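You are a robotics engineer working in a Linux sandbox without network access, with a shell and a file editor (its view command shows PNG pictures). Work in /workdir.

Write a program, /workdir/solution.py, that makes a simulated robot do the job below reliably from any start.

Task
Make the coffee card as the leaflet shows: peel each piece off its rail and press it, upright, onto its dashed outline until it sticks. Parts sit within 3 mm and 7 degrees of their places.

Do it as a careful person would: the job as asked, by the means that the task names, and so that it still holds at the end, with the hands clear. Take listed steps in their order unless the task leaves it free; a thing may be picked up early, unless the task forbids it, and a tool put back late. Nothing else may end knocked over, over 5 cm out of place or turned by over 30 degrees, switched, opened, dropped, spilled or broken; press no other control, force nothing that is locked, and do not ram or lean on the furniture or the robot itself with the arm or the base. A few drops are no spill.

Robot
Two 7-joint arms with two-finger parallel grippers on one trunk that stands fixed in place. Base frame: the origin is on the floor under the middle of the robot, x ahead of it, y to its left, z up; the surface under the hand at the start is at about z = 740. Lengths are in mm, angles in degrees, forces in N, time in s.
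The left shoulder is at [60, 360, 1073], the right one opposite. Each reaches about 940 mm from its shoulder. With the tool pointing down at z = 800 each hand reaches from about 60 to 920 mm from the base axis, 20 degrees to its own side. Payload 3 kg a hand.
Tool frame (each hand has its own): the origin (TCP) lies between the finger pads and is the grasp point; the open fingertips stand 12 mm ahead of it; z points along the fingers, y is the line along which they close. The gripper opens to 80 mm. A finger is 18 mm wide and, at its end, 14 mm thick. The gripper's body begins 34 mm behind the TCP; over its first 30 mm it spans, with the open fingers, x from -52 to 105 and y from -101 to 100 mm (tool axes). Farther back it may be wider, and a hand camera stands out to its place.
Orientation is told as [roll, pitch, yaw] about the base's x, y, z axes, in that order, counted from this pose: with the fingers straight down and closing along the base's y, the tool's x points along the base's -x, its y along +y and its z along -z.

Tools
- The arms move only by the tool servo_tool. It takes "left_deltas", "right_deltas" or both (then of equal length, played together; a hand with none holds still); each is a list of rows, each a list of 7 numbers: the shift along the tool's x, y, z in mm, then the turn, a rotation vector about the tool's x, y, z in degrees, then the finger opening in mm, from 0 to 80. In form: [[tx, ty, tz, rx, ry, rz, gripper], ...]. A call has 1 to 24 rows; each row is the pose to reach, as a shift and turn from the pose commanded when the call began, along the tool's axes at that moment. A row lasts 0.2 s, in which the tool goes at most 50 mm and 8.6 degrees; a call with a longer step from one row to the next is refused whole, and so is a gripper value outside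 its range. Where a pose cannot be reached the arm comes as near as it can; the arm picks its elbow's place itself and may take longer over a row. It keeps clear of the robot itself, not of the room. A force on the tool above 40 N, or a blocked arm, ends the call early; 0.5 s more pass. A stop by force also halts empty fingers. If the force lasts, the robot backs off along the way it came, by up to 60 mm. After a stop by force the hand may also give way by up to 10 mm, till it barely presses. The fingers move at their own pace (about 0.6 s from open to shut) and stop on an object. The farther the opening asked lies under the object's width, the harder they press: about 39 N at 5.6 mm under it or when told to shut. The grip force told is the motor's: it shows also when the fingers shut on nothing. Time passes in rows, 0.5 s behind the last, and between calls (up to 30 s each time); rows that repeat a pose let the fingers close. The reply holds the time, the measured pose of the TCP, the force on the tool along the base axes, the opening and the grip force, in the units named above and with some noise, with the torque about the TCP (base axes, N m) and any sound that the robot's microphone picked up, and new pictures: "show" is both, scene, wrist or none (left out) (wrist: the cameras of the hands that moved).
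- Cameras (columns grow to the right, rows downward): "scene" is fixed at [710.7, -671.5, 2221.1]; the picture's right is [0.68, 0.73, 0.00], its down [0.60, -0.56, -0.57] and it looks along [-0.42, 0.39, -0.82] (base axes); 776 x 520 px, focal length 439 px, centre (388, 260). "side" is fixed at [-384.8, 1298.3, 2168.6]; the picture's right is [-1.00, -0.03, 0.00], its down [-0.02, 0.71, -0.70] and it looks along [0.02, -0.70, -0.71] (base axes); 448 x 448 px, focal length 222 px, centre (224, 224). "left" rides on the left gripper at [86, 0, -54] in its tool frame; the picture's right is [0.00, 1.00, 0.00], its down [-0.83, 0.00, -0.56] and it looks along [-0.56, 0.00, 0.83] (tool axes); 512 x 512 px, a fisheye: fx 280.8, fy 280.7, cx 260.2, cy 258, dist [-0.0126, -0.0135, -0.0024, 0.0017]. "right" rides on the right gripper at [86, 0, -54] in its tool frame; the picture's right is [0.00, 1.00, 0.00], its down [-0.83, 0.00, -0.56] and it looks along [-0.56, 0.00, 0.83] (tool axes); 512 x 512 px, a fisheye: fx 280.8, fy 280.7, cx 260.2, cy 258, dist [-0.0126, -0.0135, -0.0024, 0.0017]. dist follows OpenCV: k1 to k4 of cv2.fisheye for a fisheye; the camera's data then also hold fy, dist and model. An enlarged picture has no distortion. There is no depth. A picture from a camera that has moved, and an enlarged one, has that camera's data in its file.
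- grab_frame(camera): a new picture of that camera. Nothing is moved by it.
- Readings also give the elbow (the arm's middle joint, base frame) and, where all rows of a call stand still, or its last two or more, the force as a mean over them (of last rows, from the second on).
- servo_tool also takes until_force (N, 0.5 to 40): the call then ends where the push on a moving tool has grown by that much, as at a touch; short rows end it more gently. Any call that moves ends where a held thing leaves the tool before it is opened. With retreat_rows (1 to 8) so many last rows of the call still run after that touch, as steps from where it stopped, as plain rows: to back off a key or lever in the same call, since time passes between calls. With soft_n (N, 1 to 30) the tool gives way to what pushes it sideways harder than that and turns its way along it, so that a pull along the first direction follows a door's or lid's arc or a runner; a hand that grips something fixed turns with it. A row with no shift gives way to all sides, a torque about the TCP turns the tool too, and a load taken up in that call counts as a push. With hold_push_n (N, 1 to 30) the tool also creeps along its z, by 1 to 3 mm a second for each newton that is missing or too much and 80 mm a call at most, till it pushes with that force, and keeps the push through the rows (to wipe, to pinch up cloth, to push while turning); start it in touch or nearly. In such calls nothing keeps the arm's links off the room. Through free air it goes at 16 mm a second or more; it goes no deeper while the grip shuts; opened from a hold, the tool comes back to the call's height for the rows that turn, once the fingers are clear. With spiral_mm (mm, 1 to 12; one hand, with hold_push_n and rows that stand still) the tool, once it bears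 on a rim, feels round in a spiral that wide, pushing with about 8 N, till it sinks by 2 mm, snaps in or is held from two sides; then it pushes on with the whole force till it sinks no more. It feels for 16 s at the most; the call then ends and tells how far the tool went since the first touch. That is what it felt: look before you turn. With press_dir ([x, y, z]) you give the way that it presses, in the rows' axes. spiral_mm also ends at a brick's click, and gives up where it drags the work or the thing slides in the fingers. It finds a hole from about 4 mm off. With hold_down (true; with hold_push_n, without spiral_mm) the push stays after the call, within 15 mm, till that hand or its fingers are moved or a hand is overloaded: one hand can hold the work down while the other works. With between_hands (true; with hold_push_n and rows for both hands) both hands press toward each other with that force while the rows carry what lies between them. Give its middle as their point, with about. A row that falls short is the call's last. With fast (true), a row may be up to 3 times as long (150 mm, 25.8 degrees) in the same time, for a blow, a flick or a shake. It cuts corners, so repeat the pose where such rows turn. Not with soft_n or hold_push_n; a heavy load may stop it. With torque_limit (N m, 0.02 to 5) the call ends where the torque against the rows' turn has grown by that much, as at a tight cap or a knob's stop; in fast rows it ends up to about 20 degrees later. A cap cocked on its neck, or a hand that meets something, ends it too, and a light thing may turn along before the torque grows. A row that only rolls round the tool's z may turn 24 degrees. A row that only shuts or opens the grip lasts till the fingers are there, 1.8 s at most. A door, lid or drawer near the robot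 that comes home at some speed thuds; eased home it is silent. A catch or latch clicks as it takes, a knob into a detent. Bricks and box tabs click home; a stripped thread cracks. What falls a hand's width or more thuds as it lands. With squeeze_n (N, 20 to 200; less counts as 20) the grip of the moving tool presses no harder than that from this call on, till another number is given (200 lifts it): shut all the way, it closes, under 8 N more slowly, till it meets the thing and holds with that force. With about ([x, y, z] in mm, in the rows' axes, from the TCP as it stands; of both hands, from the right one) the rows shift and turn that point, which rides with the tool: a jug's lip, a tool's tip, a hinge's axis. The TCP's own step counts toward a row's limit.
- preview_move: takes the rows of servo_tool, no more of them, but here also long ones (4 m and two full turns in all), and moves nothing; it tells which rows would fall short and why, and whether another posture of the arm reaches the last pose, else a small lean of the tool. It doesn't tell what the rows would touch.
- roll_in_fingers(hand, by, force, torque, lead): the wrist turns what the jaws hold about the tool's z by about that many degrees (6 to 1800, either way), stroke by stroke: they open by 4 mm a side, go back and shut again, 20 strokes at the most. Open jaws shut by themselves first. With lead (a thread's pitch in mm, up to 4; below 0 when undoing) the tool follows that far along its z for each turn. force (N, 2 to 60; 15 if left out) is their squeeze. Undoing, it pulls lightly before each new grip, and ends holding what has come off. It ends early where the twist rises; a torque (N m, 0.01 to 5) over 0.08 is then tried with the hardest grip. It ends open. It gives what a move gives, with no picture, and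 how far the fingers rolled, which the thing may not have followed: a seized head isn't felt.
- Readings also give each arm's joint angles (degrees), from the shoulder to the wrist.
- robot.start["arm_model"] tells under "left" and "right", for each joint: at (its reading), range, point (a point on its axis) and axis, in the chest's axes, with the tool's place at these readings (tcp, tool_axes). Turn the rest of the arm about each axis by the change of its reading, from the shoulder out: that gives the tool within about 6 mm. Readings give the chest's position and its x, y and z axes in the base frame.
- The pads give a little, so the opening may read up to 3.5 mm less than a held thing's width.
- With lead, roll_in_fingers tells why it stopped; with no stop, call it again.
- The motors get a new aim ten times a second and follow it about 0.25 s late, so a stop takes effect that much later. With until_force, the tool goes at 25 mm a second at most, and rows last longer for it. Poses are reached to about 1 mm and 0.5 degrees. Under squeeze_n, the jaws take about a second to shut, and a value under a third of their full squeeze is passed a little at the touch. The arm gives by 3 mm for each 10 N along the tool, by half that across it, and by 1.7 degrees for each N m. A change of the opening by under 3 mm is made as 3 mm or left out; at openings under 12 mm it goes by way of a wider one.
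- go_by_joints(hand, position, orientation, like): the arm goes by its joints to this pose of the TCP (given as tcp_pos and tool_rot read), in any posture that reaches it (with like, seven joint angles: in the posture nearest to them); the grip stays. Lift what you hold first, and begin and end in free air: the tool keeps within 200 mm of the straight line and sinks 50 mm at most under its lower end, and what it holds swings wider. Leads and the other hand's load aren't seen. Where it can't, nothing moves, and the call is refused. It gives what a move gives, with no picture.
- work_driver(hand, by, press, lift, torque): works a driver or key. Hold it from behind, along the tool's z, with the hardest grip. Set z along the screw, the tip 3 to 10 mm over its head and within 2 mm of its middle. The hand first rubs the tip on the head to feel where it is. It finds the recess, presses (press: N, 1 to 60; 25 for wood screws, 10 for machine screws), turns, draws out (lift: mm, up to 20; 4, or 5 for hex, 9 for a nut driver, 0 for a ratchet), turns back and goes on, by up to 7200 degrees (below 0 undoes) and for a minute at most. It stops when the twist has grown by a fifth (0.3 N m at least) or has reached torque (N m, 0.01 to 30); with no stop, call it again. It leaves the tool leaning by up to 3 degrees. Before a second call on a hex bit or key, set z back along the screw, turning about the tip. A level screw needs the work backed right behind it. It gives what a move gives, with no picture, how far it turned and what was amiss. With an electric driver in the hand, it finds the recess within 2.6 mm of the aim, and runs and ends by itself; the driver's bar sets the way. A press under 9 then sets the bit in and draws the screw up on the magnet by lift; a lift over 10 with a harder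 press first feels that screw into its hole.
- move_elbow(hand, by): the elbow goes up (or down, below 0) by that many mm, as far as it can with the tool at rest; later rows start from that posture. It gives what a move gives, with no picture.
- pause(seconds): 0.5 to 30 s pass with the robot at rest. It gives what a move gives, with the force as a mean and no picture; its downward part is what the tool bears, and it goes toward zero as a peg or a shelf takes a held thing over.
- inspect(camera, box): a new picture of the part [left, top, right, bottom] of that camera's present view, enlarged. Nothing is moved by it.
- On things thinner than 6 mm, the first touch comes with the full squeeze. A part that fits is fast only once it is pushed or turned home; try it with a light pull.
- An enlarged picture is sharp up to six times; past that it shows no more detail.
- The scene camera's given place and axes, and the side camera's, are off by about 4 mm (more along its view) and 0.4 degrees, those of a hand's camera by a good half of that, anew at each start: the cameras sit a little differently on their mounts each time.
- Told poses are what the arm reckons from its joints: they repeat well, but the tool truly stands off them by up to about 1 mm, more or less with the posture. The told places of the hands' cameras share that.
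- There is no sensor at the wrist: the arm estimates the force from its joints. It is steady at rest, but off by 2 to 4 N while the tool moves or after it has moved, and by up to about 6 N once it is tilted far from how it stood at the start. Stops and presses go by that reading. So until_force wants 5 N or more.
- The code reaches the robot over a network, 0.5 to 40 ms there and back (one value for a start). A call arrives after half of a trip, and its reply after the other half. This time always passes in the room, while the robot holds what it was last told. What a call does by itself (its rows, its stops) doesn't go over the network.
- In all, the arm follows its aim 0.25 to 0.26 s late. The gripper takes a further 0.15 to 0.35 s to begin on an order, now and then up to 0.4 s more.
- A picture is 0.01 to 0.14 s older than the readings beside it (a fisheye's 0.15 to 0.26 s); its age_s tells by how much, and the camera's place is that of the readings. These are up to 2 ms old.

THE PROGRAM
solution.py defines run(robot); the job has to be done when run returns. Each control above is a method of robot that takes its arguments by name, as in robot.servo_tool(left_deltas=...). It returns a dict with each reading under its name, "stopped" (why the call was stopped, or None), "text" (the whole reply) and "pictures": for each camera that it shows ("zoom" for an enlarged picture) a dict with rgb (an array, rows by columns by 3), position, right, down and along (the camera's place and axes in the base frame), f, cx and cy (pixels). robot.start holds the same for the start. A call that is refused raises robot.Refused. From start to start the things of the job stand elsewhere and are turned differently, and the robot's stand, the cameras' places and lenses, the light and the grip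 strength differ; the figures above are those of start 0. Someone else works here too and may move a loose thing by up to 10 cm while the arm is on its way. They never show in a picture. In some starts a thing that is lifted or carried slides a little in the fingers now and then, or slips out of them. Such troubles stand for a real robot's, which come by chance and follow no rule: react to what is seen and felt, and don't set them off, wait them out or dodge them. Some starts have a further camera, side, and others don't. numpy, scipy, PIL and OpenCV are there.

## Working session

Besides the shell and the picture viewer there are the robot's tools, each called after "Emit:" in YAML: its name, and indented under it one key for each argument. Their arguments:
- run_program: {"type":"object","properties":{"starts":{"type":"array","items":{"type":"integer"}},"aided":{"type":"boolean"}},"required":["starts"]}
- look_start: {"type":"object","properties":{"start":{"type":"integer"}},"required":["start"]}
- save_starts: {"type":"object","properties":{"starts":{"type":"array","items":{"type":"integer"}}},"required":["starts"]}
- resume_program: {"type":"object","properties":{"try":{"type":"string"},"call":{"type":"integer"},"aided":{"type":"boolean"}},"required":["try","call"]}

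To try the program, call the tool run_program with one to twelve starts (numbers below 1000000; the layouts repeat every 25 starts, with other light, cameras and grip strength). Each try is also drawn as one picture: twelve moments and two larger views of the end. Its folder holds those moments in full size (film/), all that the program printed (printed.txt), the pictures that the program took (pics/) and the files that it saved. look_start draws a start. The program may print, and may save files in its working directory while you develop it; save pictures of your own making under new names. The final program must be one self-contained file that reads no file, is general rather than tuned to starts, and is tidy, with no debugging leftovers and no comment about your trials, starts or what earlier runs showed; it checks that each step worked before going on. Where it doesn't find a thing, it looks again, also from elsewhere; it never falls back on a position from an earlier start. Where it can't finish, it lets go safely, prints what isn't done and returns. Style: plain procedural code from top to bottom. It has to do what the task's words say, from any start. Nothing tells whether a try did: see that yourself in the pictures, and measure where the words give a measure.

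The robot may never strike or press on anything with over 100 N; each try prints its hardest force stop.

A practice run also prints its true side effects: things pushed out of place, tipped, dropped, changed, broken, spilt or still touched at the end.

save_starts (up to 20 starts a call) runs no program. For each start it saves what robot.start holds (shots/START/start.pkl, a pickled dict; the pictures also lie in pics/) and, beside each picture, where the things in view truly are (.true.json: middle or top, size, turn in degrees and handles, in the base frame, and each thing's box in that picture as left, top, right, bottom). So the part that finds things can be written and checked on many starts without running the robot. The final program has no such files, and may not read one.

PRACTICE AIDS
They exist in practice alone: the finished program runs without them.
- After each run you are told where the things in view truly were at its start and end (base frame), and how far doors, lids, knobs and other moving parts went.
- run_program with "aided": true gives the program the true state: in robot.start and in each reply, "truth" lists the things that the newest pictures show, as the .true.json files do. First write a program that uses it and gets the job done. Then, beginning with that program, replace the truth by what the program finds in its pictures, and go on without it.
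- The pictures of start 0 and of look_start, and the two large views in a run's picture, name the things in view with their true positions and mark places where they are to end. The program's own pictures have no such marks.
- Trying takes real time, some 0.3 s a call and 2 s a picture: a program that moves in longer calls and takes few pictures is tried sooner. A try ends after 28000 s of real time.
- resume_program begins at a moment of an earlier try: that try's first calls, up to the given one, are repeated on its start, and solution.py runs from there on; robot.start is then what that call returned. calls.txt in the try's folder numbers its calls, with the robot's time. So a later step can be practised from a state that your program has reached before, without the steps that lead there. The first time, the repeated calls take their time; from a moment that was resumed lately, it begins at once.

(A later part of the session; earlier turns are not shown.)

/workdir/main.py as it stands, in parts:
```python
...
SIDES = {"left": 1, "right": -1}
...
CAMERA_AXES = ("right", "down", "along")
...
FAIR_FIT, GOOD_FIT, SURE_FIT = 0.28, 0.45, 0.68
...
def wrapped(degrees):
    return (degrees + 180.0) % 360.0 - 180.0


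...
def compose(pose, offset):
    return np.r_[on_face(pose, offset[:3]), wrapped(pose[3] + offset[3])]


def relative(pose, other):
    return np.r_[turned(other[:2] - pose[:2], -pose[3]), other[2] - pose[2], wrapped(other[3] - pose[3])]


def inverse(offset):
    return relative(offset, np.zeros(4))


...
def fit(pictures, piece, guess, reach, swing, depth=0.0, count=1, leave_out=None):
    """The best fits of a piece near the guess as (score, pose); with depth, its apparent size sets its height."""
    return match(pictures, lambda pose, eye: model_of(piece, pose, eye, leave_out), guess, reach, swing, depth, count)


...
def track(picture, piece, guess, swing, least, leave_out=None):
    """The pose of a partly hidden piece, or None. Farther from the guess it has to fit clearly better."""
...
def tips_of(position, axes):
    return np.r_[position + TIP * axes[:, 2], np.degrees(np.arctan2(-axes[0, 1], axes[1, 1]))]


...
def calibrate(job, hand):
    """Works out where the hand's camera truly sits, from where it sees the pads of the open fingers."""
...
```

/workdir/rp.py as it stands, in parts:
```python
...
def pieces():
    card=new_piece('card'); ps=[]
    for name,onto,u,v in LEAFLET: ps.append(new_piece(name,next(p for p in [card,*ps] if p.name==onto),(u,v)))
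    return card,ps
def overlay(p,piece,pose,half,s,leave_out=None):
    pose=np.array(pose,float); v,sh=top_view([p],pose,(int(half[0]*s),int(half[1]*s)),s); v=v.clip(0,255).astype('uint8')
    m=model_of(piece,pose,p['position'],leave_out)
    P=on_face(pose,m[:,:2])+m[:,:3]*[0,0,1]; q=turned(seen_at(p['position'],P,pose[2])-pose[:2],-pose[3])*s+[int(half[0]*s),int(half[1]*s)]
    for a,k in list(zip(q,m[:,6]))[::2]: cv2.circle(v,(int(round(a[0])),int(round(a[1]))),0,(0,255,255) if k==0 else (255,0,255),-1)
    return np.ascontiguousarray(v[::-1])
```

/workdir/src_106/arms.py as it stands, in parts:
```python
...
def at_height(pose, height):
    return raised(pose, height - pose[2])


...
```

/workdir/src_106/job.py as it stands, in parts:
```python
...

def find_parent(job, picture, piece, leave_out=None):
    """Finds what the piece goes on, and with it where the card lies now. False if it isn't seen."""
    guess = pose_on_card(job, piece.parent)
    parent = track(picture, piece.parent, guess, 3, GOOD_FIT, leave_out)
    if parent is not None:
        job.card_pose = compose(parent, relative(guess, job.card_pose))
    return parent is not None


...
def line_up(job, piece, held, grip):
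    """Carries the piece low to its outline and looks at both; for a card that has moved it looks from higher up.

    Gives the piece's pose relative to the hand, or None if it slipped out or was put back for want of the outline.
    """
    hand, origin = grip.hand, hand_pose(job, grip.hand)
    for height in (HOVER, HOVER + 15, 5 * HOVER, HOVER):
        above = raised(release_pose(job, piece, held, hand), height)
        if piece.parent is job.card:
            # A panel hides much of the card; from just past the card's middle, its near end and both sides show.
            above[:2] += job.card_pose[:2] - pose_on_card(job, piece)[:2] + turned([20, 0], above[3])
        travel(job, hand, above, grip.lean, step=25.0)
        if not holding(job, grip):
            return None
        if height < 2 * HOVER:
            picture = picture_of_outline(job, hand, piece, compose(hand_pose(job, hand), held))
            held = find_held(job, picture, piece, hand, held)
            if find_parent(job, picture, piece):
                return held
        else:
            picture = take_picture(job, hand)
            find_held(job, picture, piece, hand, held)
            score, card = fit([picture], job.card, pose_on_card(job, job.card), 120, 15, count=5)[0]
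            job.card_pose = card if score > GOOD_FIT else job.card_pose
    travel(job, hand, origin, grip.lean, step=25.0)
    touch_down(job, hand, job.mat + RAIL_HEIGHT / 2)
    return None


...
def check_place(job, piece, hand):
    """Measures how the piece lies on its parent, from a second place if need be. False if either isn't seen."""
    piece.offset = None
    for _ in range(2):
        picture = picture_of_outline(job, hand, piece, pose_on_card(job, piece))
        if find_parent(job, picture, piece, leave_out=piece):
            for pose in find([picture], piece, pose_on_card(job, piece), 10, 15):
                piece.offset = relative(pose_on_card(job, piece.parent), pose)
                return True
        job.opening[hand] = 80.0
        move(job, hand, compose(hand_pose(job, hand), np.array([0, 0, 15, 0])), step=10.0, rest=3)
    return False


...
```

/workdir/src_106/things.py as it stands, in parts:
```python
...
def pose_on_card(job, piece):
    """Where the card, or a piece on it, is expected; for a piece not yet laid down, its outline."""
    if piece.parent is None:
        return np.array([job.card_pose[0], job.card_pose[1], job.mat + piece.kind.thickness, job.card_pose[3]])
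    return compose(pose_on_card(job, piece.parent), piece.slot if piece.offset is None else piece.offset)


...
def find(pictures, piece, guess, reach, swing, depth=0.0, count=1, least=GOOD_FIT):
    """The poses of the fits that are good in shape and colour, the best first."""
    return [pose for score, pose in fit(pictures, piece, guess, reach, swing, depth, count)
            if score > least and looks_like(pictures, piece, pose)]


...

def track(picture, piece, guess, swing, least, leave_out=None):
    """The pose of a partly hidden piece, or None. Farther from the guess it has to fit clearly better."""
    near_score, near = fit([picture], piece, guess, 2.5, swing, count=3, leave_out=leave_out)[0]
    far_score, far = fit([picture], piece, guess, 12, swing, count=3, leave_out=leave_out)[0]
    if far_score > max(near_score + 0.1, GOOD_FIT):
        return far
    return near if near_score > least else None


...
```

```bash
cd /workdir && cat > clean_rp.py <<'E'
from rp import *
import main
from types import SimpleNamespace as NS
def load(f):
    j=json.load(open(f)); p={k:(np.array(v) if isinstance(v,list) else v) for k,v in j.items()}
    p['rgb']=cv2.imread(f[:-5]+'.png')[:,:,::-1].copy(); return p
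num=lambda f:int(f.split('/')[-1].split('_')[0])
def setup(d):
    s=int(d.split('start')[1]); st=pickle.load(open(f'shots/{s}/start.pkl','rb'))
    job=NS(reading=st,mount={},mount_error={})
    for h in SIDES:
        f=sorted([f for f in glob.glob(f'{d}/pics/*_{h}.json') if num(f)>0],key=num)[0]
        job.robot=NS(grab_frame=lambda camera:{'pictures':{camera:load(f)}}); calibrate(job,h)
    return job,sorted(glob.glob(d+'/pics/*_zoom.json'),key=num)
def fixed(job,f,gap=80,hand=None):
    p=load(f); out=[]
    for h in ([hand] if hand else SIDES):
        m=job.mount[h]; axes=np.array([p[a] for a in CAMERA_AXES]).T@np.array([m[a] for a in CAMERA_AXES])
        pos=p['position']-axes@m['position']; tips=tips_of(pos,axes); g=gap/2+2
        blind=[(tips,(-13,g),(1e4,1e4)),(tips,(-13,-1e4),(1e4,-g)),(tips,(100,-1e4),(1e4,1e4))]
        out.append(dict(p,position=p['position']-axes@job.mount_error[h],blind=blind,tips=tips,hand=h))
    return out
E
cat > t60.py <<'E'
from clean_rp import *
job,fs=setup('runs/108_start50'); print(job.mount_error)
card,ps=pieces()
for p in ps: p.stuck=True; p.offset=p.slot.copy()
ims=[]
for k,f in enumerate(fs[-13:-11]):
  for p in fixed(job,f,hand='left'):
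    g=compose(p['tips'],inverse(compose(ps[k].slot,np.array([0,0,25,0])))); print(f,g)
    for r in (2.5,12):
        for sc,c in fit([p],card,g,r,3,count=3,leave_out=ps[k]): print('  card',r,round(sc,2),c)
    c=track(p,card,g,3,GOOD_FIT,ps[k])
    F=fit([p],ps[k],compose(c,ps[k].slot),10,15,count=1)
    for sc,q in F+fit([p],ps[k],compose(c,ps[k].slot),3,3,count=3): print('  piece',round(sc,2),q,relative(c,q)-ps[k].slot)
    ims.append(np.hstack([overlay(p,card,c,(100,72),3,ps[k]),overlay(p,ps[k],F[0][1],(100,72),3)]))
cv2.imwrite('my/a.png',np.vstack(ims)[:,:,::-1])
E
python3 t60.py
```

```text
{'left': array([-0.14,  0.66, -0.51]), 'right': array([ 3.1 ,  0.55, -0.27])}
runs/108_start50/pics/668_zoom.json [680.17  59.87 751.59 -89.86]
  card 2.5 0.53 [681.91  58.2  751.59 -90.26]
  card 2.5 0.53 [681.92  58.2  751.59 -90.26]
  card 2.5 0.53 [681.92  59.76 751.59 -90.23]
  card 12 0.54 [681.92  58.2  751.59 -90.26]
  card 12 0.39 [681.9   53.05 751.59 -90.27]
  card 12 0.37 [681.89  64.8  751.59 -90.23]
  piece 0.55 [650.82  58.24 753.59 -89.93] [ 0.11 -0.59  0.    0.33]
  piece 0.54 [650.82  58.24 753.59 -89.93] [ 0.11 -0.59  0.    0.33]
  piece 0.54 [650.82  58.24 753.59 -89.93] [ 0.11 -0.59  0.    0.33]
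  piece 0.5 [650.77  60.68 753.59 -89.98] [-2.33 -0.65  0.    0.28]
runs/108_start50/pics/692_zoom.json [679.63  59.61 753.38 -90.22]
  card 2.5 0.58 [681.7   61.76 753.38 -90.07]
  card 2.5 0.54 [681.65  60.47 753.38 -90.09]
  card 2.5 0.54 [681.65  60.48 753.38 -90.09]
  card 12 0.59 [681.7   61.76 753.38 -90.07]
  card 12 0.41 [681.5   55.35 753.38 -90.21]
  card 12 0.34 [681.57  69.35 753.38 -90.2 ]
  piece 0.77 [711.56  61.37 755.38 -89.95] [ 0.36 -0.64  0.    0.12]
  piece 0.76 [711.56  61.37 755.38 -89.95] [ 0.35 -0.64  0.    0.12]
  piece 0.76 [711.56  61.37 755.38 -89.95] [ 0.35 -0.64  0.    0.12]
  piece 0.53 [711.46  63.49 755.38 -90.07] [-1.77 -0.75  0.    0.  ]
```

View /workdir/my/a.png

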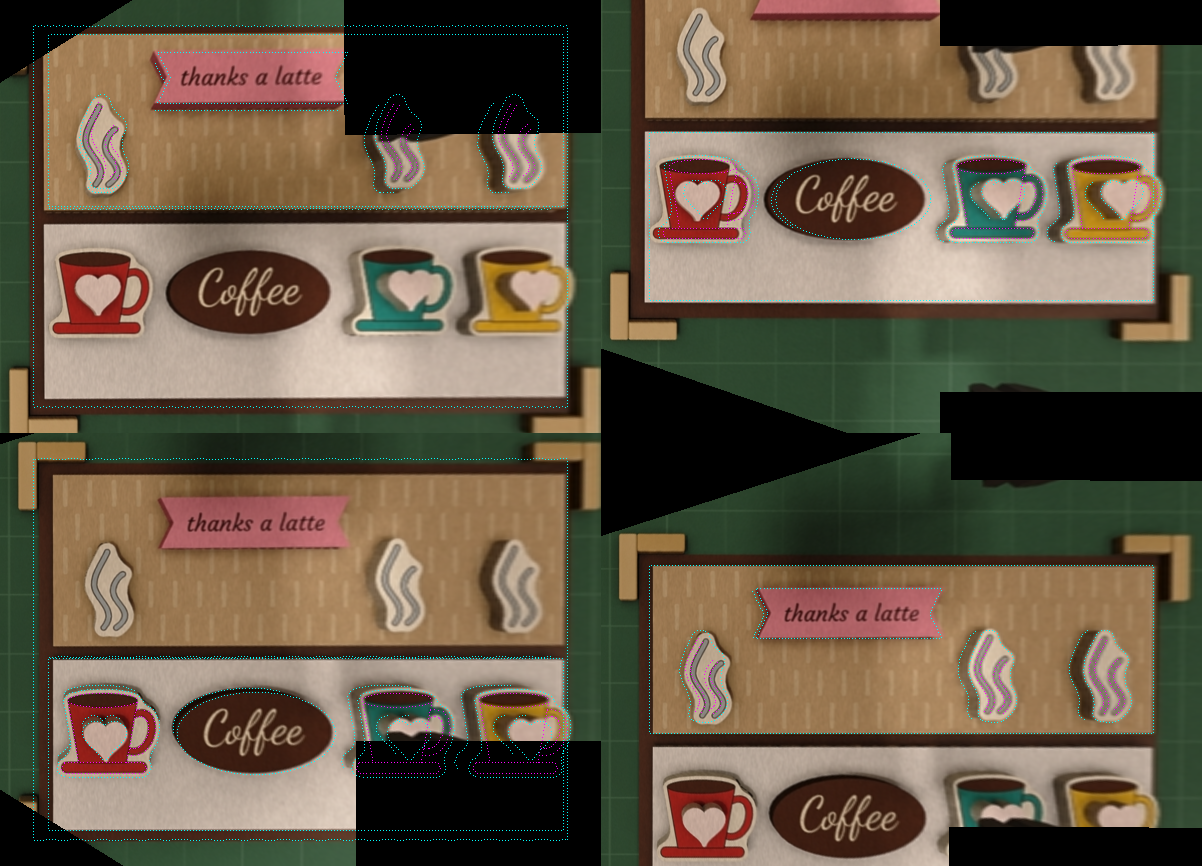

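```bash
cd /workdir && cat > t61.py <<'E'
from clean_rp import *
import sys
from multiprocessing import Pool
cv2.setNumThreads(1)
def one(d):
    job,fs=setup(d); n=[num(f) for f in fs]
    idx=[i for i in range(1,len(fs)) if n[i]-n[i-1]>38][:2]
    seq=[(0,fs[idx[0]-1],62,0),(0,fs[idx[0]],80,0),(1,fs[idx[1]-1],62,1),(1,fs[idx[1]],80,1),(0,fs[-13],80,13),(1,fs[-12],80,13)]
    res={}
    for mode,dz,depth in (('fix-1',-1,0),('fix0',0,0),('fix+1',1,0),('free-1',-1,2),('free+1',1,2)):
        card,ps=pieces(); out=[]
        for k,f,gap,ns in seq:
            for q in ps[:ns]:
                q.stuck=True
                if q.offset is None: q.offset=q.slot.copy()
            p=fixed(job,f,gap,'left')[0]
            if abs(p['tips'][3])>45: p=fixed(job,f,gap,'right')[0]; p['tips'][3]=wrapped(p['tips'][3]-180)
            g=compose(p['tips'],inverse(ps[k].slot)); g[2]=752+dz
            sc,c=fit([p],card,g,2.5+2*depth,3,depth,count=3,leave_out=ps[k])[0]
            s2,q=fit([p],ps[k],compose(c,ps[k].slot),10,15)[0]
            ps[k].offset=relative(c,q); out.append([*(ps[k].offset-ps[k].slot)[:2],c[2]-752,sc,s2])
        res[mode]=np.array(out)
    return d,res
if __name__=='__main__':
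    R=dict(Pool(2).map(one,sorted(glob.glob('runs/10[78]_start*'))))
    pickle.dump(R,open('t61.pkl','wb'))
    for m in next(iter(R.values())):
        A=np.array([r[m] for r in R.values()])
        print(m,'u rms',np.sqrt((A[:,:,0]**2).mean(0)),'max',np.abs(A[:,:,0]).max(0),'v max',np.abs(A[:,:,1]).max(0),'score',A[:,:,3].mean().round(2),A[:,:,4].mean().round(2))
    for d,r in R.items(): print(d[-2:],r['fix0'][:,0].round(1),r['free+1'][:,0].round(1),r['free+1'][:,2].round(1))
E
time python3 t61.py
```

```text
fix-1 u rms [4.25 4.98 5.82 5.31 4.64 4.05] max [10.23 11.68 10.86 10.3   8.22  9.93] v max [ 6.22  8.07  6.88 10.02 10.6   9.74] score 0.31 0.31
fix0 u rms [3.64 4.77 5.28 4.88 5.94 4.88] max [ 8.52 10.23 10.54  9.47 11.75  9.51] v max [ 7.99  6.   10.24 10.21 11.47  9.75] score 0.32 0.33
fix+1 u rms [4.88 4.45 4.08 5.03 6.42 4.79] max [10.78  7.12  9.75 11.02 11.73  8.82] v max [ 4.5   5.49  8.    8.12 10.57  9.75] score 0.3 0.35
free-1 u rms [6.8  5.95 4.75 4.26 5.34 4.99] max [10.53 10.08  9.63 10.51 10.35  9.78] v max [ 6.5  10.59 10.5  10.53 10.68  9.63] score 0.38 0.34
free+1 u rms [5.48 4.2  4.8  4.62 5.04 5.1 ] max [10.03  9.5  10.26 10.05 10.61  9.25] v max [ 9.64  9.5  10.15  7.83 10.67 10.07] score 0.39 0.34
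39 [-0.7 -0.1 -0.4 -0.5  4.7 -0.2] [-0.8 -0.5  2.3 -0.7  3.5  0. ] [ 0.7  0.8  2.4  1.7 -0.8  1.2]
40 [2.3 4.6 2.8 4.9 2.5 1. ] [ 6.8 -1.1  5.1  5.   5.8 -0.2] [-0.7  1.   2.5  3.   2.  -1.8]
41 [ 5.   5.2  4.9  5.  11.7  4.7] [ 8.7  5.8 -3.   5.   5.1  8.9] [ 3.   0.7  2.8  0.6 -0.2 -0.1]
42 [5.  0.1 4.9 5.  0.7 4.9] [ 0.3  0.3  0.3  0.3  0.2 -2.2] [-0.7 -0.  -0.8 -0.5  1.6 -1. ]
43 [0.1 5.  6.7 5.  8.2 4.3] [0.  5.1 5.  4.9 7.2 4.8] [-0.5 -0.8 -0.5 -1.8 -1.   1.4]
44 [ 0.2 -7.3 -3.7 -5.3 -0.4  4.8] [-0.3 -0.1 -8.  -2.8  0.3  0.2] [ 2.4  2.4 -1.8 -1.2  2.4  1.9]
45 [-0.3  5.  10.5  5.  10.4  4.8] [-0.5  5.1  4.9  5.   5.   5. ] [-0.4 -0.6 -0.2 -0.7  0.2  0.3]
46 [-0.7 -0.3 -0.7  0.2 -0.8 -8.8] [-0.7 -1.   9.4  9.5 -1.  -0.5] [0.1 1.4 2.7 2.3 0.6 1.5]
47 [ 2.   5.  -0.2  7.6  5.   4.8] [ 8.   7.7  5.   5.  -1.   7.5] [2.8 2.1 2.3 0.4 3.1 2.5]
48 [ 0.7  0.9  4.8  5.  10.6  9.5] [ 5.   0.8  4.8  4.9 10.6  4.8] [-0.2  0.4  0.3 -0.   0.3  0.4]
49 [0.5 8.3 5.  5.2 5.1 4.9] [-8.5  4.7  4.7  3.9  5.1 -3.4] [ 1.4  2.3  2.9  2.1 -1.8  1.2]
57 [0.6 0.1 5.  0.3 0.2 5. ] [-0.   0.1  0.3  0.6  0.2 -2.2] [-1.3 -1.  -1.6 -1.7 -1.  -0.1]
50 [-1.7 -2.6  0.  -0.   0.3 -1.4] [-0.   0.2 -0.  -0.   0.4 -9.3] [0.4 0.9 0.2 0.6 2.  1. ]
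51 [ 5.3  5.3  5.1  5.   5.6 -5.9] [ 9.9 -3.5  1.  -3.5 10.2 -3.2] [-1.7  0.5  3.1 -0.2 -1.8  2.4]
52 [5.  5.  5.1 5.  5.1 5.1] [ 9.6  5.  10.3 10.   3.8  9. ] [-1.6 -1.8  2.1  3.1  2.5  1.5]
53 [0.2 0.4 0.2 0.5 0.3 0.2] [0.2 0.5 0.2 0.5 0.5 5. ] [0.3 0.4 0.8 0.7 1.  1.7]
54 [ -3.8 -10.2  -9.3  -9.5  -5.3  -9. ] [-2.  -0.5  4.5  4.8 -2.3  5. ] [ 1.4  2.7 -1.6 -1.2  2.  -1.4]
55 [-1.2  1.4 -0.9 -4.5 -0.1 -1. ] [-10.   2.  -1.  -3.  -6.   5.] [-0.5  0.3 -0.2  0.7 -1.6  1.1]
56 [ 4.8  5.  10.   5.  10.1  3.9] [-0.5  4.8  5.8  5.   0.3  1.8] [-0.9 -0.7  2.6  2.   0.7 -0.4]
58 [ 5.1 -0.2  4.9 -1.3  3.6 -0.2] [-4.  -0.5  5.   3.8  5.2  8. ] [ 0.3  0.4 -0.9  2.2  3.   3.8]
59 [-7.9 -9.6 -7.7 -8.3 -0.8  5. ] [-1.4 -0.8 -0.7 -0.2 -0.5 -0. ] [0.5 1.2 3.8 3.7 3.6 2.8]
60 [0.3 0.4 4.6 5.2 8.2 5.5] [ 0.2  5.2  5.2  5.1  9.  -3.2] [ 0.4 -0.6 -1.8 -1.8 -0.1  2.5]
61 [-1.4  4.3 -1.9 -1.6 -0.9 -1.5] [-10.   -9.5  -4.   -4.    4.9   1.1] [2.3 2.3 1.6 2.1 0.6 2.1]
62 [8.5 0.2 5.  4.8 8.7 1.3] [ 4.7 -8.5  3.3  4.9  5.1 -8. ] [ 0.7 -0.7  2.   0.6 -1.  -1.3]
real	6m3.518s
user	11m37.275s
sys	0m16.728s
```

```bash
cd /workdir && sed -i "s/if abs(p\['tips'\]\[3\])>45:/if p['tips'][3]>0:/" t61.py && time python3 t61.py
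```

```text
fix-1 u rms [0.86 0.92 0.93 0.98 1.16 1.23] max [2.13 2.4  3.07 3.   2.63 3.56] v max [1.11 0.91 0.94 1.06 1.4  2.56] score 0.74 0.72
fix0 u rms [0.47 0.37 0.49 0.59 0.59 1.03] max [1.   0.84 1.35 1.48 1.57 2.06] v max [1.25 1.23 1.   0.96 1.94 1.97] score 0.79 0.8
fix+1 u rms [1.44 1.38 2.15 2.29 1.88 2.9 ] max [2.71 2.63 3.82 5.   5.51 7.72] v max [1.78 1.73 2.73 2.97 1.58 2.79] score 0.62 0.67
free-1 u rms [0.49 0.41 0.34 0.32 0.62 0.63] max [0.79 0.65 0.81 0.84 1.93 1.99] v max [1.08 1.03 0.97 0.98 1.   1.  ] score 0.85 0.84
free+1 u rms [0.47 0.41 0.34 0.33 0.47 0.54] max [0.76 0.67 0.82 0.87 1.02 1.25] v max [1.04 1.04 1.   1.   1.01 1.  ] score 0.85 0.84
39 [ 0.4  0.3  0.3  0.2  0.1 -1.3] [0.7 0.5 0.5 0.5 0.2 0.8] [-1.  -1.  -0.8 -0.6 -0.6 -1.3]
40 [-0.8  0.1 -1.3 -1.5  0.2 -1.2] [0.7 0.6 0.3 0.3 1.  0.3] [-1.4 -1.2 -1.  -1.1 -1.  -0.9]
41 [-0.2 -0.2  0.1  0.  -0.2 -0.1] [ 0.  -0.2  0.2  0.2 -0.1  0.3] [-0.2 -0.1 -0.  -0.2 -0.  -0.3]
42 [-0.3 -0.4 -0.2 -0.2 -0.2 -0.4] [-0.2 -0.3 -0.  -0.1 -0.1 -0. ] [-0.2 -0.  -0.6 -0.4  0.  -0.6]
43 [ 0.  -0.  -0.   0.   0.2 -0.3] [ 0.2 -0.   0.2  0.   0.4 -0.1] [-0.7 -0.5 -0.9 -0.2 -0.5 -0.7]
44 [-0.   0.   0.1  0.2 -0.3  0.1] [ 0.2  0.1  0.3  0.2 -0.2  0.3] [-0.6  0.1 -0.4  0.1 -0.4 -0.2]
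45 [ 0.5  0.4 -0.5 -0.5  0.2 -1.9] [ 0.7  0.6 -0.3 -0.3  0.5 -0.1] [-0.3 -0.  -0.4 -0.5 -0.4 -0.5]
46 [ 0.7  0.5 -0.   0.   0.6  0.9] [0.7 0.5 0.  0.1 0.7 0.8] [-0.4 -0.3 -0.3 -0.2 -0.2  0.1]
47 [0.5 0.5 0.3 0.3 0.2 0.5] [ 0.6  0.4  0.2  0.2 -0.   0.3] [-0.1 -0.1  0.4  0.3 -0.1  0.3]
48 [-1.  -0.8 -0.4 -1.5 -0.3 -1.7] [-0.6 -0.5 -0.1 -0.1  0.1 -0.1] [-0.6 -0.5 -0.6 -0.8 -0.9 -0.8]
49 [-0.   0.   0.   0.1 -0.3  0.2] [ 0.2  0.   0.1  0.2 -0.3  0.4] [-0.5 -0.1 -0.3 -0.5 -0.4 -0.3]
57 [-0.1 -0.1 -0.1 -0.2 -1.4 -1.8] [ 0.1  0.   0.1  0.1 -1.   0. ] [-0.5 -0.3 -0.5 -0.5 -0.6 -0.8]
50 [ 0.  -0.   0.7  0.6  0.6  0.9] [-0.2 -0.3 -0.   0.1  0.1  1.2] [1.4 1.2 0.5 0.4 0.9 0.6]
51 [ 0.9  0.7 -0.4 -0.4  0.9 -0.4] [ 0.6  0.5 -0.5 -0.4  0.5 -0.4] [ 0.4  0.7 -0.1 -0.2  0.4 -0.2]
52 [-0.1 -0.3  1.1  1.1 -0.8  1.3] [-0.2 -0.2  0.8  0.9 -0.5  1.2] [0.  0.3 0.6 0.3 0.5 0.6]
53 [-0.3 -0.4 -0.3 -0.3  0.2 -0.5] [-0.3 -0.5 -0.2 -0.2  0.2 -0.2] [-0.1 -0.  -0.4 -0.4 -0.1 -0.7]
54 [-0.3 -0.  -0.5 -0.4 -0.3 -0.6] [ 0.1 -0.  -0.3 -0.3 -0.2 -0.4] [-0.9 -0.3 -0.4 -0.5 -0.4 -0.6]
55 [ 0.2  0.3  0.  -0.2  0.3 -0.2] [ 0.4  0.3  0.  -0.1  0.2 -0.5] [-0.5 -0.4  0.1 -0.2 -0.5  0.1]
56 [-0.8  0.3 -0.8 -1.   0.  -1.4] [0.8 0.6 0.7 0.7 0.3 0.6] [-1.5 -1.1 -0.7 -0.8 -1.3 -1. ]
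58 [ 0.3  0.5 -0.3 -0.4  1.6 -2.1] [ 0.5  0.4 -0.3 -0.3 -0.2 -1.2] [-0.4 -0.4 -0.2 -0.4 -0.3 -0.2]
59 [ 0.6  0.5  0.2  0.2  0.9 -0. ] [0.7 0.7 0.5 0.3 0.9 0.3] [-0.3 -0.3 -0.3 -0.5 -0.2 -0.5]
60 [-0.1 -0.  -0.2 -0.2 -0.3 -0.7] [-0.  -0.  -0.2 -0.2 -0.2 -0.2] [-0.3  0.1 -0.4 -0.2 -0.4 -0.8]
61 [ 0.6  0.5 -0.5 -0.4  0.6 -0.8] [ 0.6  0.5 -0.4 -0.4  0.8 -0.2] [-0.2  0.3 -0.3 -0.2  0.2 -0.8]
62 [ 0.  -0.  -0.3 -0.3 -0.1 -0.3] [-0.1 -0.2 -0.3 -0.3 -0.1 -0.3] [ 0.3  0.2  0.1 -0.1 -0.1 -0.1]
real	6m44.851s
user	12m56.811s
sys	0m17.947s
```

```bash
cd /workdir && cp -r src src_108 && cp solution.py solution_108.py && python3 - <<'E'
import glob
def sub(old,new):
    hit=0
    for p in ['src/things.py','src/job.py','src/arms.py']:
        s=open(p).read()
        if old in s:
            assert s.count(old)==1; open(p,'w').write(s.replace(old,new)); hit+=1
    assert hit==1,old
sub('''def track(picture, piece, guess, swing, least, leave_out=None):''','''def track(picture, piece, guess, swing, least, depth=0.0, leave_out=None):''')
sub('''guess, 2.5, swing, count=3, leave_out=leave_out)''','''guess, 2.5, swing, depth, count=3, leave_out=leave_out)''')
sub('''guess, 12, swing, count=3, leave_out=leave_out)''','''guess, 12, swing, depth, count=3, leave_out=leave_out)''')
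sub('''def find_parent(job, picture, piece, leave_out=None):
    """Finds what the piece goes on, and with it where the card lies now. False if it isn't seen."""
    guess = pose_on_card(job, piece.parent)
    parent = track(picture, piece.parent, guess, 3, GOOD_FIT, leave_out)
    if parent is not None:
        job.card_pose = compose(parent, relative(guess, job.card_pose))
    return parent is not None
''','''def find_parent(job, picture, piece, depth=0.0, leave_out=None):
    """The pose of what the piece goes on, or None if it isn't seen. Notes from it where the card lies now."""
    guess = pose_on_card(job, piece.parent)
    parent = track(picture, piece.parent, guess, 3, GOOD_FIT, depth, leave_out)
    if parent is not None:
        job.card_pose = compose(at_height(parent, guess[2]), relative(guess, job.card_pose))
    return parent
''')
sub('''            if find_parent(job, picture, piece):
''','''            if find_parent(job, picture, piece) is not None:
''')
sub('''        if find_parent(job, picture, piece, leave_out=piece):
            for pose in find([picture], piece, pose_on_card(job, piece), 10, 15):
                piece.offset = relative(pose_on_card(job, piece.parent), pose)
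''','''        # The whole card is seen at such a slant that both its ends fit only when its height is fitted too.
        parent = find_parent(job, picture, piece, depth=2.0 * (piece.parent is job.card), leave_out=piece)
        if parent is not None:
            for pose in find([picture], piece, compose(parent, piece.slot), 10, 15):
                piece.offset = relative(parent, pose)
''')
E
sh build.sh && awk 'length>120{print FNR": "length}' solution.py; grep -n "find_parent\|track(" solution.py src/*tail.py
cat > t62.py <<'E'
from clean_rp import *
from multiprocessing import Pool
import time
cv2.setNumThreads(1)
def one(d):
    job,fs=setup(d); n=[num(f) for f in fs]; rng=np.random.default_rng(int(d[-2:]))
    idx=[i for i in range(1,len(fs)) if n[i]-n[i-1]>38][:2]
    seq=[(0,fs[idx[0]-1],62,0),(0,fs[idx[0]],80,0),(1,fs[idx[1]-1],62,1),(1,fs[idx[1]],80,1),(0,fs[-13],80,13),(1,fs[-12],80,13)]
    res=[]
    for dz in (-1.2,0.8):
        job.card,ps=pieces(); job.pieces=ps; job.mat=751+dz; out=[]
        for k,f,gap,ns in seq:
            for q in ps[:ns]:
                q.stuck=True
                if q.offset is None: q.offset=q.slot.copy()
            p=fixed(job,f,gap,'left')[0]
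            if p['tips'][3]>0: p=fixed(job,f,gap,'right')[0]; p['tips'][3]=wrapped(p['tips'][3]-180); p=dict(p,blind=fixed(job,f,gap,'right')[0]['blind'])
            job.card_pose=compose(p['tips'],inverse(ps[k].slot))
            main.picture_of_outline=lambda *a:p; main.move=lambda *a,**k:None; job.opening={}
            t=time.time(); ok=check_place(job,ps[k],'left')
            out.append(np.linalg.norm((ps[k].offset-ps[k].slot)[:2]) if ok else 99)
        res+=out
    return d,res+[time.time()-t]
if __name__=='__main__':
    for d,r in Pool(2).map(one,sorted(glob.glob('runs/10[78]_start*'))): print(d[-2:],np.round(r,1))
E
time python3 t62.py
```

```text
solution.py:437:def track(picture, piece, guess, swing, least, depth=0.0, leave_out=None):
solution.py:772:def find_parent(job, picture, piece, depth=0.0, leave_out=None):
solution.py:775:    parent = track(picture, piece.parent, guess, 3, GOOD_FIT, depth, leave_out)
solution.py:784:    pose = track(picture, piece, compose(tips, held), 12, FAIR_FIT)
solution.py:815:            if find_parent(job, picture, piece) is not None:
solution.py:893:        parent = find_parent(job, picture, piece, depth=2.0 * (piece.parent is job.card), leave_out=piece)
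39 [0.7 0.6 0.7 0.7 0.3 0.8 0.7 0.5 0.7 0.6 0.3 0.8 2.4]
40 [0.8 0.7 0.3 0.3 0.1 0.7 0.8 0.7 0.3 0.3 0.1 0.7 2.4]
41 [0.2 0.2 0.2 0.2 0.3 0.4 0.2 0.2 0.2 0.2 0.3 0.4 2.3]
42 [1.1 1.1 0.5 0.5 1.  0.4 1.1 1.1 0.5 0.5 1.  0.5 2.1]
43 [0.2 0.2 0.3 0.2 0.3 0.2 0.2 0.1 0.2 0.1 0.3 0.3 2.5]
44 [0.2 0.1 0.3 0.3 0.3 0.3 0.2 0.1 0.2 0.2 0.3 0.3 2.6]
45 [0.6 0.5 0.5 0.5 0.5 0.2 0.7 0.5 0.6 0.6 0.5 0.2 2.3]
46 [0.8 0.6 0.2 0.3 0.7 0.8 0.8 0.6 0.2 0.3 0.8 0.9 2.3]
47 [0.5 0.5 0.3 0.3 0.2 0.4 0.5 0.5 0.3 0.4 0.4 0.6 2.5]
48 [1.2 1.1 0.3 0.3 0.9 0.4 1.3 1.1 0.3 0.3 0.9 0.3 2.3]
49 [0.1 0.3 0.5 0.5 0.4 0.6 0.2 0.2 0.5 0.5 0.3 0.6 2.2]
57 [0.4 0.4 0.2 0.3 1.1 0.3 0.4 0.4 0.2 0.3 1.1 0.2 2.4]
50 [1.  1.1 0.8 0.8 0.9 0.7 1.  1.1 0.8 0.8 0.9 0.7 2.4]
51 [0.6 0.6 0.7 0.7 0.5 0.6 0.6 0.5 0.7 0.7 0.5 0.6 2.3]
52 [0.3 0.4 1.  1.1 0.5 1.2 0.3 0.4 1.1 1.1 0.5 1.3 2.4]
53 [0.3 0.4 0.1 0.1 0.2 0.2 0.4 0.5 0.2 0.2 0.2 0.2 2.3]
54 [0.4 0.4 1.1 1.1 0.6 1.1 0.4 0.5 1.  1.  0.5 1.  2.5]
55 [0.8 0.6 0.1 0.3 0.5 0.4 0.7 0.6 0.1 0.2 0.6 0.3 2.4]
56 [0.9 0.7 0.9 0.9 0.4 0.9 0.8 0.7 0.9 1.  0.5 0.9 2.3]
58 [0.7 0.7 0.3 0.2 0.6 1.2 0.7 0.7 0.3 0.2 0.6 1.2 2.3]
59 [1.  0.9 0.3 0.3 1.3 0.2 1.  0.9 0.4 0.3 1.3 0.3 2.3]
60 [0.4 0.4 0.2 0.2 0.3 0.3 0.4 0.4 0.2 0.2 0.3 0.3 2.3]
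61 [0.9 0.8 0.4 0.4 1.  0.3 0.9 0.9 0.4 0.4 1.  0.4 2.3]
62 [0.1 0.1 0.3 0.3 0.2 0.3 0.1 0.1 0.3 0.3 0.2 0.3 2.1]
real	5m0.716s
user	9m42.927s
sys	0m7.094s
```

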